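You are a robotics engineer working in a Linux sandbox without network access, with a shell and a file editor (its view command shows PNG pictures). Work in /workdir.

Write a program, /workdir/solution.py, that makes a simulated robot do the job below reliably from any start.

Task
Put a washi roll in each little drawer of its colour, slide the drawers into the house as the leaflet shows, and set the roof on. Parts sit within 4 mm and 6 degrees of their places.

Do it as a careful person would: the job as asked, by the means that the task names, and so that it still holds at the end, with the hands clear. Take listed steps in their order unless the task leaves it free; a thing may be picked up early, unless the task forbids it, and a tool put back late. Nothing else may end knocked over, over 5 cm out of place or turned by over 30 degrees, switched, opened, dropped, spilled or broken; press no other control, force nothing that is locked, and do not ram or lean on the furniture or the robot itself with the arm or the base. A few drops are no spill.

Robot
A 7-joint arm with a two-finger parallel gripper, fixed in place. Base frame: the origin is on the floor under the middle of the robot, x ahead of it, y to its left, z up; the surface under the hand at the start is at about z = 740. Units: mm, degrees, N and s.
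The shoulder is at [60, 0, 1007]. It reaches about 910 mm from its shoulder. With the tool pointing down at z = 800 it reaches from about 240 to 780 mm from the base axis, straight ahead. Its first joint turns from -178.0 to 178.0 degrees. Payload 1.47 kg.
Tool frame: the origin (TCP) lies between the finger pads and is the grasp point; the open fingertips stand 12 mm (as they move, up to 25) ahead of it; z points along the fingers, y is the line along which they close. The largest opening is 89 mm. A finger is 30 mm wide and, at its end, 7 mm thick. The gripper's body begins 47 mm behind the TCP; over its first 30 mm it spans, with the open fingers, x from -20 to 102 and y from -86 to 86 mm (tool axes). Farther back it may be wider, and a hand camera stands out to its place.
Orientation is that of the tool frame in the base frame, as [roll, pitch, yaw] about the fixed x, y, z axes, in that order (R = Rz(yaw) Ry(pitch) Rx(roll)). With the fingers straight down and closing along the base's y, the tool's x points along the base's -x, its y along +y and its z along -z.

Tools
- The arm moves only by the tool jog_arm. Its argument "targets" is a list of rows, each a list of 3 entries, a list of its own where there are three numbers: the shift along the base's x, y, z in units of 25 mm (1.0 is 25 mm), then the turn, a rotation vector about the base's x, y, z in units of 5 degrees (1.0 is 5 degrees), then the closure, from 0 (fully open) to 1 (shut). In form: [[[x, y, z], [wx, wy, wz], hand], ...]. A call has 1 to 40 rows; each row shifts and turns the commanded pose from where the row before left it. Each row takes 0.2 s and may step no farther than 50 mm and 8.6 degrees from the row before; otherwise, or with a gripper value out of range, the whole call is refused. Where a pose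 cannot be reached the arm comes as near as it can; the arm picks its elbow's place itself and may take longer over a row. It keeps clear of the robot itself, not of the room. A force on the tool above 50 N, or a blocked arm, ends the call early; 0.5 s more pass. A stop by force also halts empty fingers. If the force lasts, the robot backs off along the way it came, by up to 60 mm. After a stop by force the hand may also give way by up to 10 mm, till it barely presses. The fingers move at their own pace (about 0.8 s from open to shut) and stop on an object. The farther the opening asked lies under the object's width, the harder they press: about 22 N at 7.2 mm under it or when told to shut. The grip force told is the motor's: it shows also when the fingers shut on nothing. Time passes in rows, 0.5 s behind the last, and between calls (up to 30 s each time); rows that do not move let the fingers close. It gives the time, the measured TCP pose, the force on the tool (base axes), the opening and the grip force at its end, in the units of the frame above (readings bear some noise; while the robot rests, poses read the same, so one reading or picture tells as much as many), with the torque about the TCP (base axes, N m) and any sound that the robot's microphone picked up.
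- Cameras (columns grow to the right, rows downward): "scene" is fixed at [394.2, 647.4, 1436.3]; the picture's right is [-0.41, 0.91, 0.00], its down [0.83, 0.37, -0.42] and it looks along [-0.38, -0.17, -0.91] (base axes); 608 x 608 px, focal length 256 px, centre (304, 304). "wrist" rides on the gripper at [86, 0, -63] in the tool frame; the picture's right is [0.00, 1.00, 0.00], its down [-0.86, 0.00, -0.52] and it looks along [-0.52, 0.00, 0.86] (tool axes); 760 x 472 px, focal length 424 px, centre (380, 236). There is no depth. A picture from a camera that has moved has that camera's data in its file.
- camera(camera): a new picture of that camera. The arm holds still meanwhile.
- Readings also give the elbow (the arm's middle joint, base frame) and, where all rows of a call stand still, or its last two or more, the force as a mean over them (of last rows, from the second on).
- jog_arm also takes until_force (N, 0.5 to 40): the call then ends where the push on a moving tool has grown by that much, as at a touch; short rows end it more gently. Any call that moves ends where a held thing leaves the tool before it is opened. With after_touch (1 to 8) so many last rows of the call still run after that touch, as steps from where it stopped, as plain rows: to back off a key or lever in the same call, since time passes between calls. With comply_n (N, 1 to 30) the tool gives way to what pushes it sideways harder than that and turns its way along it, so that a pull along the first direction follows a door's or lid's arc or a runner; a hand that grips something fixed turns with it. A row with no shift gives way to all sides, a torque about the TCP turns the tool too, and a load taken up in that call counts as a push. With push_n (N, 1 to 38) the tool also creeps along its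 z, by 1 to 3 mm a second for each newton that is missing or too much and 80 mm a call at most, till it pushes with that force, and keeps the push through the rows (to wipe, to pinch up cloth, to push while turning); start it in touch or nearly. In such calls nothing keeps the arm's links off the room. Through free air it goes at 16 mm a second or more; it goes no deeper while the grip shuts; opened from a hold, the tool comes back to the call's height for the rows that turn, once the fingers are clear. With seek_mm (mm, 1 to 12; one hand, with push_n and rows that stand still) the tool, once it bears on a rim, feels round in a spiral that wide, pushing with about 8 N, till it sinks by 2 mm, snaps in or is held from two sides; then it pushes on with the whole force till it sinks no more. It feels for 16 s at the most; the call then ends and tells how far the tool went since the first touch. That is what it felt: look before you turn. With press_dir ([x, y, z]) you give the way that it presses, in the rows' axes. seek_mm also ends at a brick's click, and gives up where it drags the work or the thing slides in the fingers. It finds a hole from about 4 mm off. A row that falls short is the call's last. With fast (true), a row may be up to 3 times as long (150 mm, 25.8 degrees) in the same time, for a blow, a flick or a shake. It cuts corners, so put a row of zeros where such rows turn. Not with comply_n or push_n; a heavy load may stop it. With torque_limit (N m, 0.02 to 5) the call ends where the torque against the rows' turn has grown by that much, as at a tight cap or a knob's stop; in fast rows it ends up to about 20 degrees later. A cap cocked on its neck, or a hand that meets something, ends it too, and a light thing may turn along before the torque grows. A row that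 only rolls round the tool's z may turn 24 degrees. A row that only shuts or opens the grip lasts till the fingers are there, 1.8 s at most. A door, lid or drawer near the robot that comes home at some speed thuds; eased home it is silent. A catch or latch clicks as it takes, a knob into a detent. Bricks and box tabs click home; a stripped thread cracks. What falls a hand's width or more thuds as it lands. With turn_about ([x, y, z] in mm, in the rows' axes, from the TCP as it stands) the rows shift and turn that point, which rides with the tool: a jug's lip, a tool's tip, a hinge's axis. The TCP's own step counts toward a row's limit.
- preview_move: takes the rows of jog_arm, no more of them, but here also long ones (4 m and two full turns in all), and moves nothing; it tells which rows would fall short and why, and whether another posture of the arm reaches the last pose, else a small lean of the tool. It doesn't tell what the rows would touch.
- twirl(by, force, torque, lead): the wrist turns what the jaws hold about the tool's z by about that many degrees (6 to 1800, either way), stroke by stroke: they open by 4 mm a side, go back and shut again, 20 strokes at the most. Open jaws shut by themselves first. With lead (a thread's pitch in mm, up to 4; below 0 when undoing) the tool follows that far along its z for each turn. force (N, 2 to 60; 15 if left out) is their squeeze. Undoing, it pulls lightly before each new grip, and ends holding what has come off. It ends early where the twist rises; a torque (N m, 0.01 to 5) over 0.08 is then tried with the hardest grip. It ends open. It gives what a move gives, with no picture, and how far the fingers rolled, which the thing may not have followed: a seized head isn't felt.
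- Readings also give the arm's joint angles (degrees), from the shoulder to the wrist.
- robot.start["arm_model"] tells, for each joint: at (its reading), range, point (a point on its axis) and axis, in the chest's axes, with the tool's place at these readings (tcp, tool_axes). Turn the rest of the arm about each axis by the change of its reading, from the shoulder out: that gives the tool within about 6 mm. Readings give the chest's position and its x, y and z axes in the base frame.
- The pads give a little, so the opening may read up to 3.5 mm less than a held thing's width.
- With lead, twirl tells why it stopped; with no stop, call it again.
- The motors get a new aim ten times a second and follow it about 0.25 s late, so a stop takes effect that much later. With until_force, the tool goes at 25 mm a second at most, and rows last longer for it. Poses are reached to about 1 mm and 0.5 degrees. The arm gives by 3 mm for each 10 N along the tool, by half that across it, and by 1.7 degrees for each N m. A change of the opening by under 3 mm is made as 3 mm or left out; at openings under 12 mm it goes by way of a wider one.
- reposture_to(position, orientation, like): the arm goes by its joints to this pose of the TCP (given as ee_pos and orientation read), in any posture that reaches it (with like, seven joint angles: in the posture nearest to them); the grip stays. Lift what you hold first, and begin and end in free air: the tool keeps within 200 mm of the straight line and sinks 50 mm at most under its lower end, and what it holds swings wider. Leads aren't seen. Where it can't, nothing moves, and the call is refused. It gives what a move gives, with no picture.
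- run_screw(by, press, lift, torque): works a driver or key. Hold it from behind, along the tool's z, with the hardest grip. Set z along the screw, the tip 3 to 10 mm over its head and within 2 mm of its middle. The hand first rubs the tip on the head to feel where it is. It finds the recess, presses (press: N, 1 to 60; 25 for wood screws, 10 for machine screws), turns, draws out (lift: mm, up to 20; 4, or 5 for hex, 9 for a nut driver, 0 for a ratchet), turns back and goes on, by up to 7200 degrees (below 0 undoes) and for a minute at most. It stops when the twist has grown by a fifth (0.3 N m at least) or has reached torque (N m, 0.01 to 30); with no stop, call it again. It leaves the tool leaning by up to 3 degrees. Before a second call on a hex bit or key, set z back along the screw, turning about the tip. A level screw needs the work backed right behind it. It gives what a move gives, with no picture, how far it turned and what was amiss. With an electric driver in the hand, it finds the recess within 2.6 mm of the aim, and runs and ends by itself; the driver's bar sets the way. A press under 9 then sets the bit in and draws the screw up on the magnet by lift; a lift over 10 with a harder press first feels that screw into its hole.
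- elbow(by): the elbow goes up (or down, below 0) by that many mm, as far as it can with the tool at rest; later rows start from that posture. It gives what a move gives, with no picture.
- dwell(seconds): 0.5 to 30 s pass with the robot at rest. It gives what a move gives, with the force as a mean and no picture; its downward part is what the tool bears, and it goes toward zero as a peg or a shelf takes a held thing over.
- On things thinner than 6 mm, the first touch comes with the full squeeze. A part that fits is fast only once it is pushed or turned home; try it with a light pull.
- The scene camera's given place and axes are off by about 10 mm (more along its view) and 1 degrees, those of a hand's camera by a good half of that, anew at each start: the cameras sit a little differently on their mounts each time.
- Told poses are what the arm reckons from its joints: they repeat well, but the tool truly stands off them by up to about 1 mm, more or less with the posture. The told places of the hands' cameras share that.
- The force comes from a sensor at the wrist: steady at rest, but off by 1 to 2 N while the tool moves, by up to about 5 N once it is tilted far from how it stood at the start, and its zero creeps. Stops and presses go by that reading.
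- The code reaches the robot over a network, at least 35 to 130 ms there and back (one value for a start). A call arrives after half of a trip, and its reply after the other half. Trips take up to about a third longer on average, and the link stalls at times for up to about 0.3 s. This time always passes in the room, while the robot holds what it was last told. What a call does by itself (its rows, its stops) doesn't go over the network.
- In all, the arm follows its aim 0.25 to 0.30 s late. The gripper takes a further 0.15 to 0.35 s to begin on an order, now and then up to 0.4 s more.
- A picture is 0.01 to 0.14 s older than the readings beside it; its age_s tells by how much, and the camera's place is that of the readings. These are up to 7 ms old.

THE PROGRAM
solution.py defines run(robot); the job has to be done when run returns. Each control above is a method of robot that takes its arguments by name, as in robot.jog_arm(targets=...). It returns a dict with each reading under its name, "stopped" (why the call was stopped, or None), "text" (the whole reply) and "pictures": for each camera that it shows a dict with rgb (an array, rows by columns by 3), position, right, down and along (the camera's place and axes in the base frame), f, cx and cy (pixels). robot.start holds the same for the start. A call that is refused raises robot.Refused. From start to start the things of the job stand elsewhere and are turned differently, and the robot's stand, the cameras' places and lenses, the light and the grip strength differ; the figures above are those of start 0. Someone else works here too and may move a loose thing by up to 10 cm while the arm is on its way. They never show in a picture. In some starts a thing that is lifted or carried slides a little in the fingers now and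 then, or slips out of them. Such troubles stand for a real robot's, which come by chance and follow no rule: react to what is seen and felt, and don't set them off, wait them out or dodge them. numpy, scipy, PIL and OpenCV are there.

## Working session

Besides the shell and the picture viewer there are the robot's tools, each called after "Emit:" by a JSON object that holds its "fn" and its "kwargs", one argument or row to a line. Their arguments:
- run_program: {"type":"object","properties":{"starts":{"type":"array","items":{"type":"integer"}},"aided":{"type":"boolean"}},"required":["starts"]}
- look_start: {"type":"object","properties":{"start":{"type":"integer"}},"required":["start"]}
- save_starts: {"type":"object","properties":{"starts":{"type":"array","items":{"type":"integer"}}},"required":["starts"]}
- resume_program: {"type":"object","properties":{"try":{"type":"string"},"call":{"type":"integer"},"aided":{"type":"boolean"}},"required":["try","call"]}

Start 0 reads:
clock: 0.0
ee_pos: [-18.3, 502.8, 1045.2]
orientation: [180.0, 0.0, 179.9]
force: [0.0, 0.0, 0.0]
moment: [0.0, 0.0, 0.0]
opening: 88.8
grasp_force: 0.0
joint angles: [98.8, 5.8, 0.1, 97.1, -0.1, 77.1, -81.0]
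elbow: [47.0, 81.0, 1293.0]
chest position: [-0.0, 0.0, 1007.1]
chest axes: [[1.0, -0.0004, 0.0], [0.0004, 1.0, 0.0], [0.0, 0.0, 1.0]]
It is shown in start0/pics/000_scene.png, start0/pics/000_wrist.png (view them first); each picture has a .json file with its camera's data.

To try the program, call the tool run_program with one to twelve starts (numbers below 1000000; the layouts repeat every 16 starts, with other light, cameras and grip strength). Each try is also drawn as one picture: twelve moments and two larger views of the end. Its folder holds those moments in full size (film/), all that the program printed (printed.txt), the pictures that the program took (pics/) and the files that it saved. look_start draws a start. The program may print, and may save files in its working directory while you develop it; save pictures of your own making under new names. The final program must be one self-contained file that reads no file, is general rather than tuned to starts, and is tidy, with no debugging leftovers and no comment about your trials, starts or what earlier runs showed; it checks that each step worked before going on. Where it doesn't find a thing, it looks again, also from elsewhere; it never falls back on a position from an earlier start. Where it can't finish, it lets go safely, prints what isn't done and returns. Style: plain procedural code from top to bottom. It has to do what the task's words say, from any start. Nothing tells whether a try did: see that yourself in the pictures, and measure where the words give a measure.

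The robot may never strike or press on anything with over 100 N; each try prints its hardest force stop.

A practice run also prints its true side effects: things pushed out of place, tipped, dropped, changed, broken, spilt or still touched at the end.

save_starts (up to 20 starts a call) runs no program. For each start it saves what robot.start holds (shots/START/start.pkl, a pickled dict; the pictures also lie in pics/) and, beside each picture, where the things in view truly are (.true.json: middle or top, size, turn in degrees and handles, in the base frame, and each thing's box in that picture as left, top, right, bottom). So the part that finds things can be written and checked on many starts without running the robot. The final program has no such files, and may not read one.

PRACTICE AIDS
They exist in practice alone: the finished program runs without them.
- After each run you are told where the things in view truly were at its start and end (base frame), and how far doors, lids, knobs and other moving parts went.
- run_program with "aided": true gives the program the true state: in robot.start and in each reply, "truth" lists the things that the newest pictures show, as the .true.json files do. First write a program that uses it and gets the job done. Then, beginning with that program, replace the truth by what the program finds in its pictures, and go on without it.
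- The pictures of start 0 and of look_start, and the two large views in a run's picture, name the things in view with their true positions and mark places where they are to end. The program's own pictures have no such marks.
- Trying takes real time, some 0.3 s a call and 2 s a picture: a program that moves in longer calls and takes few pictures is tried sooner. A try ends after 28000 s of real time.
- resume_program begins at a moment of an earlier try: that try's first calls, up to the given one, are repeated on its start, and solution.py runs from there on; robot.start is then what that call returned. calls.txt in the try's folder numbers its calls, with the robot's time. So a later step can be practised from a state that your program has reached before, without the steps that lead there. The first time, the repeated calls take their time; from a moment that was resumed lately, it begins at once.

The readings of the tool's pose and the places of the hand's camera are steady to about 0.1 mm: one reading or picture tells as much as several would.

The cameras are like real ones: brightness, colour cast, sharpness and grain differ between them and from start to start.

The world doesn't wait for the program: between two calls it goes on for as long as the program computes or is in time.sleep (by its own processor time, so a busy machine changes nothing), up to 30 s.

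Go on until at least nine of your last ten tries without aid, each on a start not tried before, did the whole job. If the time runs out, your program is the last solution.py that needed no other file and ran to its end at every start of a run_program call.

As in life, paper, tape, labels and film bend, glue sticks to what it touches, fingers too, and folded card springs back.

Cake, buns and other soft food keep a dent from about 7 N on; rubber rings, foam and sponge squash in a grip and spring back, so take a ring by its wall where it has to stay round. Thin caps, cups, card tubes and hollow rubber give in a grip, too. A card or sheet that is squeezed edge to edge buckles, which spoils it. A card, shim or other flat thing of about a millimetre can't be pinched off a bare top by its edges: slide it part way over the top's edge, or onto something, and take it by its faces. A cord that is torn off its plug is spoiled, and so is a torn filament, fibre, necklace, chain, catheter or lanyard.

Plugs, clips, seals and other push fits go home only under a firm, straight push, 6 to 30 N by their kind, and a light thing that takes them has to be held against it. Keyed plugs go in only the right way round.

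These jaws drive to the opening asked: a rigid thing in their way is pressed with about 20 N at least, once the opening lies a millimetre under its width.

```bash
cd /workdir && ls -laR . | head -50 && cat start0/pics/*.json; nproc; free -g; python3 -V
```

```text
.:
total 16
drwxr-xr-x  4 agent agent 4096 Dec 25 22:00 .
drwxr-xr-x 22 root  root  4096 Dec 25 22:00 ..
drwxr-xr-x  2 agent agent 4096 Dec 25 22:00 pics
drwxr-xr-x  3 agent agent 4096 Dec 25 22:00 start0

./pics:
total 8
drwxr-xr-x 2 agent agent 4096 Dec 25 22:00 .
drwxr-xr-x 4 agent agent 4096 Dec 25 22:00 ..

./start0:
total 12
drwxr-xr-x 3 agent agent 4096 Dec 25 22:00 .
drwxr-xr-x 4 agent agent 4096 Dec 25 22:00 ..
drwxr-xr-x 2 agent agent 4096 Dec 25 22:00 pics

./start0/pics:
total 972
drwxr-xr-x 2 agent agent   4096 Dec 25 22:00 .
drwxr-xr-x 3 agent agent   4096 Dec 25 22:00 ..
-rw-r--r-- 1 agent agent    194 Jan  1  1970 000_scene.json
-rw-r--r-- 1 agent agent 508240 Jan  1  1970 000_scene.png
-rw-r--r-- 1 agent agent    193 Jan  1  1970 000_wrist.json
-rw-r--r-- 1 agent agent 465685 Jan  1  1970 000_wrist.png
{"position": [394.2, 647.4, 1436.3], "right": [-0.413, 0.9107, 0.0], "down": [0.8261, 0.3746, -0.421], "along": [-0.3834, -0.1739, -0.9071], "f": 256.4, "cx": 304.0, "cy": 304.0, "age_s": 0.036}{"position": [-104.5, 502.5, 1107.6], "right": [0.0011, 1.0, -0.0], "down": [0.8555, -0.0009, 0.5176], "along": [0.5176, -0.0006, -0.8555], "f": 423.9, "cx": 380.0, "cy": 236.0, "age_s": 0.048}2
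               total        used        free      shared  buff/cache   available
Mem:               3           0           3           0           0           3
Swap:              0           0           0
Python 3.13.15
```

View /workdir/start0/pics/000_scene.png

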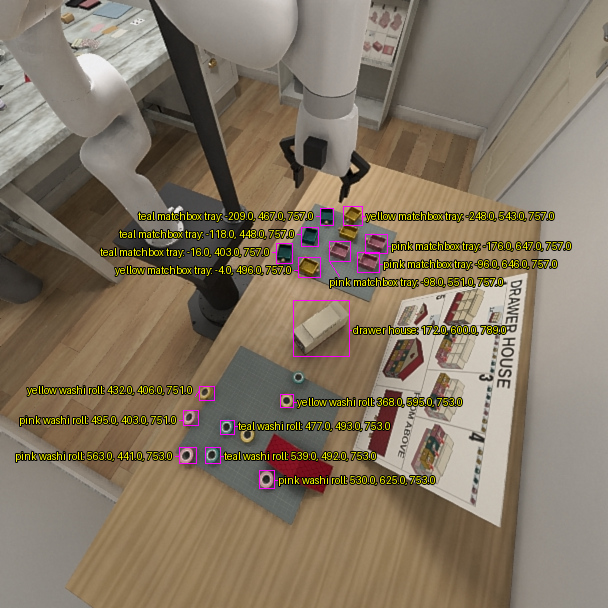

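View /workdir/start0/pics/000_wrist.png

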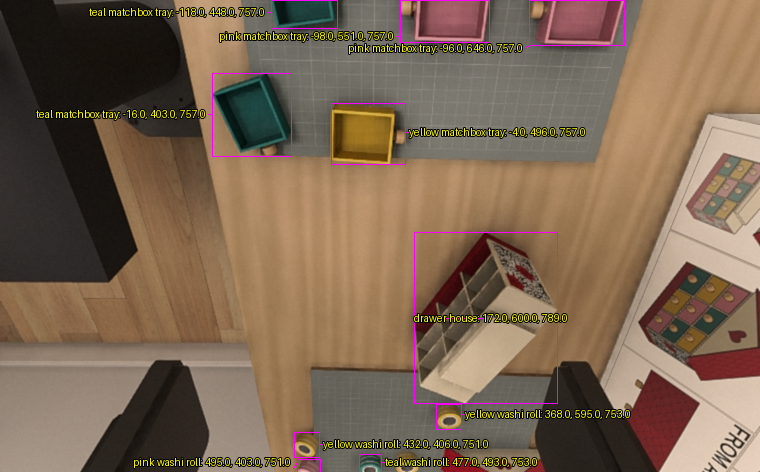

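Emit:
{"fn": "save_starts", "kwargs": {
  "starts": [0,1,2,3,4,5,6,7,8,9,10,11,12,13,14,15]
}}

```text
shots/0: start.pkl, pics/000_scene.true.json, pics/000_wrist.true.json
shots/1: start.pkl, pics/000_scene.true.json, pics/000_wrist.true.json
shots/2: start.pkl, pics/000_scene.true.json, pics/000_wrist.true.json
shots/3: start.pkl, pics/000_scene.true.json, pics/000_wrist.true.json
shots/4: start.pkl, pics/000_scene.true.json, pics/000_wrist.true.json
shots/5: start.pkl, pics/000_scene.true.json, pics/000_wrist.true.json
shots/6: start.pkl, pics/000_scene.true.json, pics/000_wrist.true.json
shots/7: start.pkl, pics/000_scene.true.json, pics/000_wrist.true.json
shots/8: start.pkl, pics/000_scene.true.json, pics/000_wrist.true.json
shots/9: start.pkl, pics/000_scene.true.json, pics/000_wrist.true.json
shots/10: start.pkl, pics/000_scene.true.json, pics/000_wrist.true.json
shots/11: start.pkl, pics/000_scene.true.json, pics/000_wrist.true.json
shots/12: start.pkl, pics/000_scene.true.json, pics/000_wrist.true.json
shots/13: start.pkl, pics/000_scene.true.json, pics/000_wrist.true.json
shots/14: start.pkl, pics/000_scene.true.json, pics/000_wrist.true.json
shots/15: start.pkl, pics/000_scene.true.json, pics/000_wrist.true.json
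```

Emit:
{"fn": "look_start", "kwargs": {
  "start": 1
}}

```text
clock: 0.0
ee_pos: [-45.7, 452.9, 1078.4]
orientation: [-180.0, 0.0, 180.0]
force: [0.0, 0.0, 0.0]
moment: [0.0, 0.0, 0.0]
opening: 88.7
grasp_force: 0.1
joint angles: [100.0, -2.7, 3.1, 101.7, 0.2, 81.0, -77.0]
elbow: [51.0, 37.0, 1302.0]
chest position: [-0.0, -0.1, 1007.0]
chest axes: [[1.0, -0.0004, 0.0], [0.0004, 1.0, 0.0], [0.0, 0.0, 1.0]]
pictures: runs/002_start1/pics/000_scene.png, runs/002_start1/pics/000_wrist.png
```

```bash
cd /workdir && ls -R shots/0 runs; cat shots/0/pics/000_scene.true.json; echo; cat shots/0/pics/000_wrist.true.json; python3 -c "
import pickle
d=pickle.load(open('shots/0/start.pkl','rb'))
for k,v in d.items():
    if k=='pictures':
        for c,p in v.items(): print(c,{a:(b if a!='rgb' else b.shape) for a,b in p.items()})
    else: print(k,v)
"; pip list 2>/dev/null
```

```text
runs:
002_start1

runs/002_start1:
pics

runs/002_start1/pics:
000_scene.json
000_scene.png
000_wrist.json
000_wrist.png

shots/0:
pics
start.pkl

shots/0/pics:
000_scene.json
000_scene.png
000_scene.true.json
000_wrist.json
000_wrist.png
000_wrist.true.json
{"time_s": 0.0, "things": [{"name": "drawer house", "centre": [172.0, 600.0, 789.0], "size": [138.0, 53.0, 98.0], "yaw": -29.0, "tilt": 0, "foot_top_z": [740.0, 838.0], "box": [293, 300, 349, 356]}, {"name": "teal matchbox tray", "centre": [-209.0, 467.0, 757.0], "size": [42.0, 61.0, 22.0], "yaw": 111.0, "tilt": 0, "foot_top_z": [746.0, 768.0], "box": [320, 208, 333, 225]}, {"name": "teal washi roll", "centre": [477.0, 493.0, 753.0], "size": [30.0, 30.0, 15.0], "yaw": 105.0, "tilt": 0, "foot_top_z": [746.0, 761.0], "box": [220, 420, 234, 434]}, {"name": "yellow matchbox tray", "centre": [-4.0, 496.0, 757.0], "size": [42.0, 61.0, 22.0], "yaw":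 176.0, "tilt": 0, "foot_top_z": [746.0, 768.0], "box": [298, 257, 320, 277]}, {"name": "yellow washi roll", "centre": [432.0, 406.0, 751.0], "size": [30.0, 30.0, 15.0], "yaw": 91.0, "tilt": 15, "foot_top_z": [740.0, 763.0], "box": [199, 386, 214, 400]}, {"name": "pink matchbox tray", "centre": [-96.0, 646.0, 757.0], "size": [42.0, 61.0, 22.0], "yaw": -1.0, "tilt": 0, "foot_top_z": [746.0, 768.0], "box": [357, 252, 379, 272]}, {"name": "pink washi roll", "centre": [530.0, 625.0, 753.0], "size": [30.0, 30.0, 15.0], "yaw": -95.0, "tilt": 0, "foot_top_z": [746.0, 761.0], "box": [259, 470, 274, 488]}, {"name": "yellow matchbox tray", "centre": [-248.0, 543.0, 757.0], "size": [42.0, 61.0, 22.0], "yaw": 79.0, "tilt": 0, "foot_top_z": [746.0, 768.0], "box": [343, 206, 362, 225]}, {"name": "yellow washi roll", "centre": [368.0, 595.0, 753.0], "size": [30.0, 30.0, 15.0], "yaw": 124.0, "tilt": 0, "foot_top_z": [746.0, 761.0], "box": [280, 394, 293, 407]}, {"name": "pink matchbox tray", "centre": [-176.0, 647.0, 757.0], "size": [42.0, 61.0, 22.0], "yaw": -1.0, "tilt": 0, "foot_top_z": [746.0, 768.0], "box": [365, 234, 387, 253]}, {"name": "pink washi roll", "centre": [563.0, 441.0, 753.0], "size": [30.0, 30.0, 15.0], "yaw": -111.0, "tilt": 0, "foot_top_z": [746.0, 761.0], "box": [179, 447, 196, 463]}, {"name": "teal matchbox tray", "centre": [-118.0, 448.0, 757.0], "size": [42.0, 61.0, 22.0], "yaw": -83.0, "tilt": 0, "foot_top_z": [746.0, 768.0], "box": [301, 227, 318, 246]}, {"name": "teal washi roll", "centre": [539.0, 492.0, 753.0], "size": [30.0, 30.0, 15.0], "yaw": -170.0, "tilt": 0, "foot_top_z": [746.0, 761.0], "box": [205, 447, 220, 463]}, {"name": "pink matchbox tray", "centre": [-98.0, 551.0, 757.0], "size": [42.0, 61.0, 22.0], "yaw": -1.0, "tilt": 0, "foot_top_z": [746.0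, 768.0], "box": [329, 241, 350, 261]}, {"name": "pink washi roll", "centre": [495.0, 403.0, 751.0], "size": [30.0, 30.0, 15.0], "yaw": -106.0, "tilt": 15, "foot_top_z": [739.0, 763.0], "box": [183, 410, 198, 425]}, {"name": "teal matchbox tray", "centre": [-16.0, 403.0, 757.0], "size": [42.0, 61.0, 22.0], "yaw": 107.0, "tilt": 0, "foot_top_z": [746.0, 768.0], "box": [276, 243, 292, 263]}]}
{"time_s": 0.0, "things": [{"name": "drawer house", "centre": [172.0, 600.0, 789.0], "size": [138.0, 53.0, 98.0], "yaw": -29.0, "tilt": 0, "foot_top_z": [740.0, 838.0], "box": [414, 232, 557, 403]}, {"name": "teal matchbox tray", "centre": [-209.0, 467.0, 757.0], "size": [42.0, 61.0, 22.0], "yaw": 111.0, "tilt": 0, "foot_top_z": [746.0, 768.0]}, {"name": "teal washi roll", "centre": [477.0, 493.0, 753.0], "size": [30.0, 30.0, 15.0], "yaw": 105.0, "tilt": 0, "foot_top_z": [746.0, 761.0], "box": [359, 454, 381, 472]}, {"name": "yellow matchbox tray", "centre": [-4.0, 496.0, 757.0], "size": [42.0, 61.0, 22.0], "yaw": 176.0, "tilt": 0, "foot_top_z": [746.0, 768.0], "box": [331, 103, 405, 164]}, {"name": "yellow washi roll", "centre": [432.0, 406.0, 751.0], "size": [30.0, 30.0, 15.0], "yaw": 91.0, "tilt": 15, "foot_top_z": [740.0, 763.0], "box": [294, 432, 319, 457]}, {"name": "pink matchbox tray", "centre": [-96.0, 646.0, 757.0], "size": [42.0, 61.0, 22.0], "yaw": -1.0, "tilt": 0, "foot_top_z": [746.0, 768.0], "box": [529, 0, 624, 45]}, {"name": "pink washi roll", "centre": [530.0, 625.0, 753.0], "size": [30.0, 30.0, 15.0], "yaw": -95.0, "tilt": 0, "foot_top_z": [746.0, 761.0]}, {"name": "yellow matchbox tray", "centre": [-248.0, 543.0, 757.0], "size": [42.0, 61.0, 22.0], "yaw": 79.0, "tilt": 0, "foot_top_z": [746.0, 768.0]}, {"name": "yellow washi roll", "centre": [368.0, 595.0, 753.0],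 "size": [30.0, 30.0, 15.0], "yaw": 124.0, "tilt": 0, "foot_top_z": [746.0, 761.0], "box": [436, 404, 461, 429]}, {"name": "pink matchbox tray", "centre": [-176.0, 647.0, 757.0], "size": [42.0, 61.0, 22.0], "yaw": -1.0, "tilt": 0, "foot_top_z": [746.0, 768.0]}, {"name": "pink washi roll", "centre": [563.0, 441.0, 753.0], "size": [30.0, 30.0, 15.0], "yaw": -111.0, "tilt": 0, "foot_top_z": [746.0, 761.0]}, {"name": "teal matchbox tray", "centre": [-118.0, 448.0, 757.0], "size": [42.0, 61.0, 22.0], "yaw": -83.0, "tilt": 0, "foot_top_z": [746.0, 768.0], "box": [271, 0, 337, 28]}, {"name": "teal washi roll", "centre": [539.0, 492.0, 753.0], "size": [30.0, 30.0, 15.0], "yaw": -170.0, "tilt": 0, "foot_top_z": [746.0, 761.0]}, {"name": "pink matchbox tray", "centre": [-98.0, 551.0, 757.0], "size": [42.0, 61.0, 22.0], "yaw": -1.0, "tilt": 0, "foot_top_z": [746.0, 768.0], "box": [400, 0, 489, 42]}, {"name": "pink washi roll", "centre": [495.0, 403.0, 751.0], "size": [30.0, 30.0, 15.0], "yaw": -106.0, "tilt": 15, "foot_top_z": [739.0, 763.0], "box": [297, 459, 320, 472]}, {"name": "teal matchbox tray", "centre": [-16.0, 403.0, 757.0], "size": [42.0, 61.0, 22.0], "yaw": 107.0, "tilt": 0, "foot_top_z": [746.0, 768.0], "box": [212, 73, 291, 156]}]}stopped None
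text clock: 0.0
ee_pos: [-18.3, 502.8, 1045.2]
orientation: [180.0, 0.0, 179.9]
force: [0.0, 0.0, 0.0]
moment: [0.0, 0.0, 0.0]
opening: 88.8
grasp_force: 0.0
joint angles: [98.8, 5.8, 0.1, 97.1, -0.1, 77.1, -81.0]
elbow: [47.0, 81.0, 1293.0]
chest position: [-0.0, 0.0, 1007.1]
chest axes: [[1.0, -0.0004, 0.0], [0.0004, 1.0, 0.0], [0.0, 0.0, 1.0]]
clock 0.0
ee_pos [-18.3, 502.8, 1045.2]
orientation [180.0, 0.0, 179.9]
force [0.0, 0.0, 0.0]
moment [0.0, 0.0, 0.0]
opening 88.8
grasp_force 0.0
joint angles [98.8, 5.8, 0.1, 97.1, -0.1, 77.1, -81.0]
elbow [47.0, 81.0, 1293.0]
chest position [-0.0, 0.0, 1007.1]
chest axes [[1.0, -0.0004, 0.0], [0.0004, 1.0, 0.0], [0.0, 0.0, 1.0]]
scene {'position': array([ 394.2,  647.4, 1436.3]), 'right': array([-0.413 ,  0.9107,  0.    ]), 'down': array([ 0.8261,  0.3746, -0.421 ]), 'along': array([-0.3834, -0.1739, -0.9071]), 'f': 256.4, 'cx': 304.0, 'cy': 304.0, 'age_s': 0.036, 'rgb': (608, 608, 3)}
wrist {'position': array([-104.5,  502.5, 1107.6]), 'right': array([ 0.0011,  1.    , -0.    ]), 'down': array([ 0.8555, -0.0009,  0.5176]), 'along': array([ 5.176e-01, -6.000e-04, -8.555e-01]), 'f': 423.9, 'cx': 380.0, 'cy': 236.0, 'age_s': 0.048, 'rgb': (472, 760, 3)}
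arm_model {'at': [98.79, 5.8, 0.12, 97.12, -0.05, 77.1, -81.02], 'range': [[-175.0, 175.0], [-116.0, 118.0], [-175.0, 175.0], [-3.0, 181.0], [-175.0, 175.0], [-95.0, 178.0], [-175.0, 175.0]], 'point': [[60.0, 0.0, 0.0], [60.0, 0.0, 0.0], [55.5, 29.2, 291.5], [47.4, 80.8, 286.2], [-6.9, 427.8, 285.2], [-6.9, 427.8, 285.2], [-18.7, 502.8, 188.1]], 'axis': [[0.0, 0.0, 1.0], [-0.9883, -0.1527, 0.0], [-0.0154, 0.0998, 0.9949], [-0.988, -0.1548, 0.0002], [-0.1509, 0.9629, -0.2236], [-0.9879, -0.155, -0.0007], [0.0007, -0.0002, -1.0]], 'slides': [False, False, False, False, False, False, False], 'tcp': [-18.5, 502.8, 38.3], 'tool_axes': [[-1.0, 0.0012, -0.0007], [0.0012, 1.0, -0.0002], [0.0007, -0.0002, -1.0]]}
```

View /workdir/runs/002_start1/pics/000_scene.png

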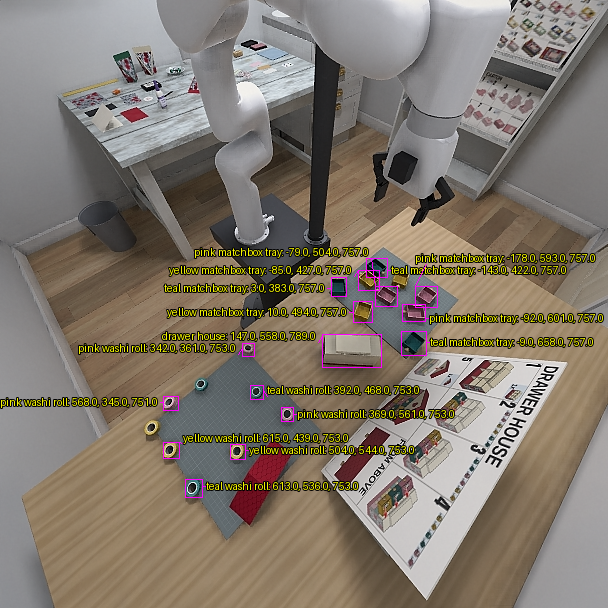

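View /workdir/runs/002_start1/pics/000_wrist.png

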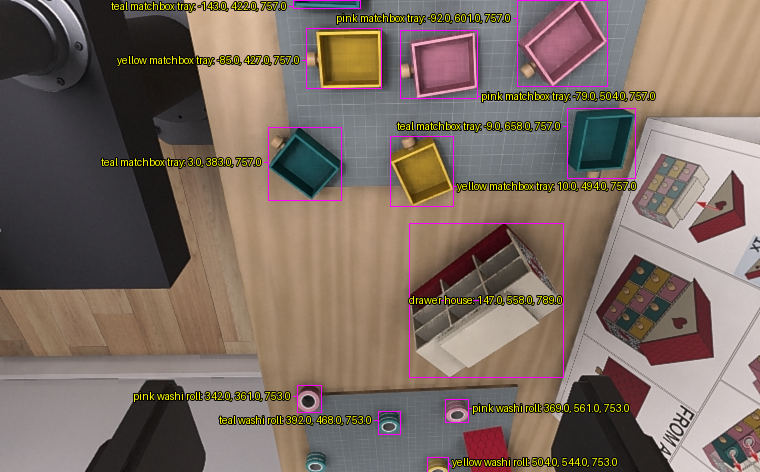

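```bash
cd /workdir && mkdir -p dev && cat > dev/mont.py <<'E'
import pickle,numpy as np,cv2,json
S=[pickle.load(open(f'shots/{i}/start.pkl','rb')) for i in range(16)]
for k in range(4):
    im=np.vstack([np.hstack([S[4*k+2*r+c]['pictures']['scene']['rgb'] for c in range(2)]) for r in range(2)])
    cv2.imwrite(f'dev/m_scene{k}.png',im[:,:,::-1])
for k in range(2):
    im=np.vstack([np.hstack([S[8*k+2*r+c]['pictures']['wrist']['rgb'] for c in range(2)]) for r in range(4)])
    cv2.imwrite(f'dev/m_wrist{k}.png',im[:,:,::-1])
for i,s in enumerate(S):
    t=json.load(open(f'shots/{i}/pics/000_scene.true.json'))['things']
    print(i,s['ee_pos'],s['orientation'],s['joint angles'],s['pictures']['scene']['position'],s['pictures']['scene']['f'],s['pictures']['wrist']['f'],s['chest position'])
    print('   ',len(t),[ (x['name'],x['centre'],x['yaw'],x['size']) for x in t if 'tray' not in x['name'] and 'roll' not in x['name']])
E
python3 dev/mont.py
```

```text
0 [-18.3, 502.8, 1045.2] [180.0, 0.0, 179.9] [98.8, 5.8, 0.1, 97.1, -0.1, 77.1, -81.0] [ 394.2  647.4 1436.3] 256.4 423.9 [-0.0, 0.0, 1007.1]
    16 [('drawer house', [172.0, 600.0, 789.0], -29.0, [138.0, 53.0, 98.0])]
1 [-45.7, 452.9, 1078.4] [-180.0, 0.0, 180.0] [100.0, -2.7, 3.1, 101.7, 0.2, 81.0, -77.0] [ 395.   644.5 1436.9] 256.5 423.9 [-0.0, -0.1, 1007.0]
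    16 [('drawer house', [147.0, 558.0, 789.0], -45.0, [138.0, 53.0, 98.0])]
2 [399.1, 96.1, 1057.6] [-179.9, 0.1, 179.9] [63.8, -32.6, -36.5, 125.2, -19.0, 82.4, -145.4] [  54.8  644.1 1437. ] 210.0 423.9 [0.0, -0.0, 1007.0]
    16 [('drawer house', [163.0, 504.0, 789.0], -112.0, [138.0, 53.0, 98.0])]
3 [123.4, 477.0, 1020.7] [180.0, 0.0, 180.0] [82.3, 0.6, 0.2, 107.4, 0.0, 72.0, -97.5] [  50.7  647.5 1435.1] 230.7 423.9 [0.1, 0.0, 1006.9]
    16 [('drawer house', [110.0, 574.0, 789.0], -78.0, [138.0, 53.0, 98.0])]
4 [396.5, -357.3, 1045.4] [179.9, -0.1, 180.0] [-73.1, 2.5, 27.0, 101.3, -1.2, 76.5, 134.1] [  56.3 -644.2 1437.6] 298.0 423.9 [0.0, -0.0, 1007.1]
    16 [('drawer house', [473.0, -233.0, 789.0], 36.0, [138.0, 53.0, 98.0])]
5 [6.7, -386.6, 1034.9] [180.0, 0.0, -179.9] [-98.1, -17.1, 0.2, 123.3, 0.1, 73.9, 82.0] [ 396.7 -498.7 1435.4] 203.9 423.9 [-0.2, 0.1, 1006.9]
    16 [('drawer house', [430.0, -242.0, 789.0], 73.0, [138.0, 53.0, 98.0])]
6 [423.1, 326.6, 1018.4] [179.9, 0.1, 180.0] [40.2, 1.9, 1.9, 106.3, -0.1, 71.7, -138.0] [  51.8  641.9 1277.3] 237.5 423.9 [0.0, 0.0, 1007.0]
    16 [('drawer house', [166.0, 455.0, 789.0], -126.0, [138.0, 53.0, 98.0])]
7 [167.4, 392.8, 1067.1] [180.0, -0.1, 180.0] [74.0, -14.0, 0.6, 115.1, 0.2, 78.9, -105.5] [  847.8 -1290.5  2118.3] 308.0 423.9 [-0.1, 0.1, 1007.0]
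    16 [('drawer house', [158.0, 562.0, 789.0], -141.0, [138.0, 53.0, 98.0])]
8 [388.8, 284.1, 1078.2] [-179.9, -0.1, 179.9] [40.5, -8.5, 0.3, 107.9, 0.0, 80.8, -139.1] [ 396.4  644.1 1276.6] 203.8 423.9 [-0.2, -0.1, 1007.0]
    16 [('drawer house', [211.0, 481.0, 789.0], 122.0, [138.0, 53.0, 98.0])]
9 [95.9, 439.7, 1037.0] [-179.9, -0.1, 179.9] [84.9, -7.3, 0.3, 113.4, 0.1, 74.0, -94.7] [ 395.8  644.6 1436.5] 247.2 423.9 [-0.1, -0.1, 1007.0]
    16 [('drawer house', [133.0, 562.0, 789.0], -8.0, [138.0, 53.0, 98.0])]
10 [445.5, 124.9, 1037.8] [-180.0, 0.0, 179.9] [76.1, -23.5, -48.9, 119.5, -17.9, 77.1, -146.1] [ 219.6  494.5 1436. ] 229.5 423.9 [-0.1, -0.0, 1007.1]
    16 [('drawer house', [179.0, 518.0, 789.0], -151.0, [138.0, 53.0, 98.0])]
11 [205.4, -454.3, 1051.9] [-180.0, 0.0, -179.9] [-71.4, -0.6, -0.8, 103.6, 0.0, 76.9, 107.7] [ 222.4  489.8 1439.2] 278.3 423.9 [0.1, 0.0, 1007.0]
    16 [('drawer house', [430.0, -101.0, 789.0], -13.0, [138.0, 53.0, 98.0])]
12 [8.2, 474.8, 1076.4] [179.9, 0.0, -180.0] [95.5, -0.4, 0.8, 99.5, 0.0, 80.8, -83.7] [ 395.9  496.3 1435.9] 281.2 423.9 [0.1, 0.0, 1007.1]
    16 [('drawer house', [198.0, 451.0, 789.0], 48.0, [138.0, 53.0, 98.0])]
13 [37.1, 521.9, 1082.6] [180.0, 0.0, -180.0] [91.9, 9.0, 0.7, 86.9, -0.1, 84.0, -87.4] [ 396.4  642.8 1277.3] 203.8 423.9 [-0.2, 0.1, 1007.0]
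    16 [('drawer house', [186.0, 488.0, 789.0], 59.0, [138.0, 53.0, 98.0])]
14 [129.5, 357.8, 1093.3] [-180.0, 0.0, -180.0] [78.4, -21.8, 0.5, 117.8, 0.2, 84.0, -101.2] [  838.7 -1305.7  2080.6] 325.6 423.9 [-0.2, 0.1, 1007.0]
    16 [('drawer house', [200.0, 473.0, 789.0], 168.0, [138.0, 53.0, 98.0])]
15 [366.3, 122.0, 1093.0] [-180.0, 0.0, 180.0] [73.6, -38.1, -35.4, 122.0, -20.9, 90.6, -135.7] [-2473.1   721.7  2031.5] 330.1 423.9 [0.1, -0.2, 1006.9]
    16 [('drawer house', [434.0, 486.0, 789.0], 178.0, [138.0, 53.0, 98.0])]
```

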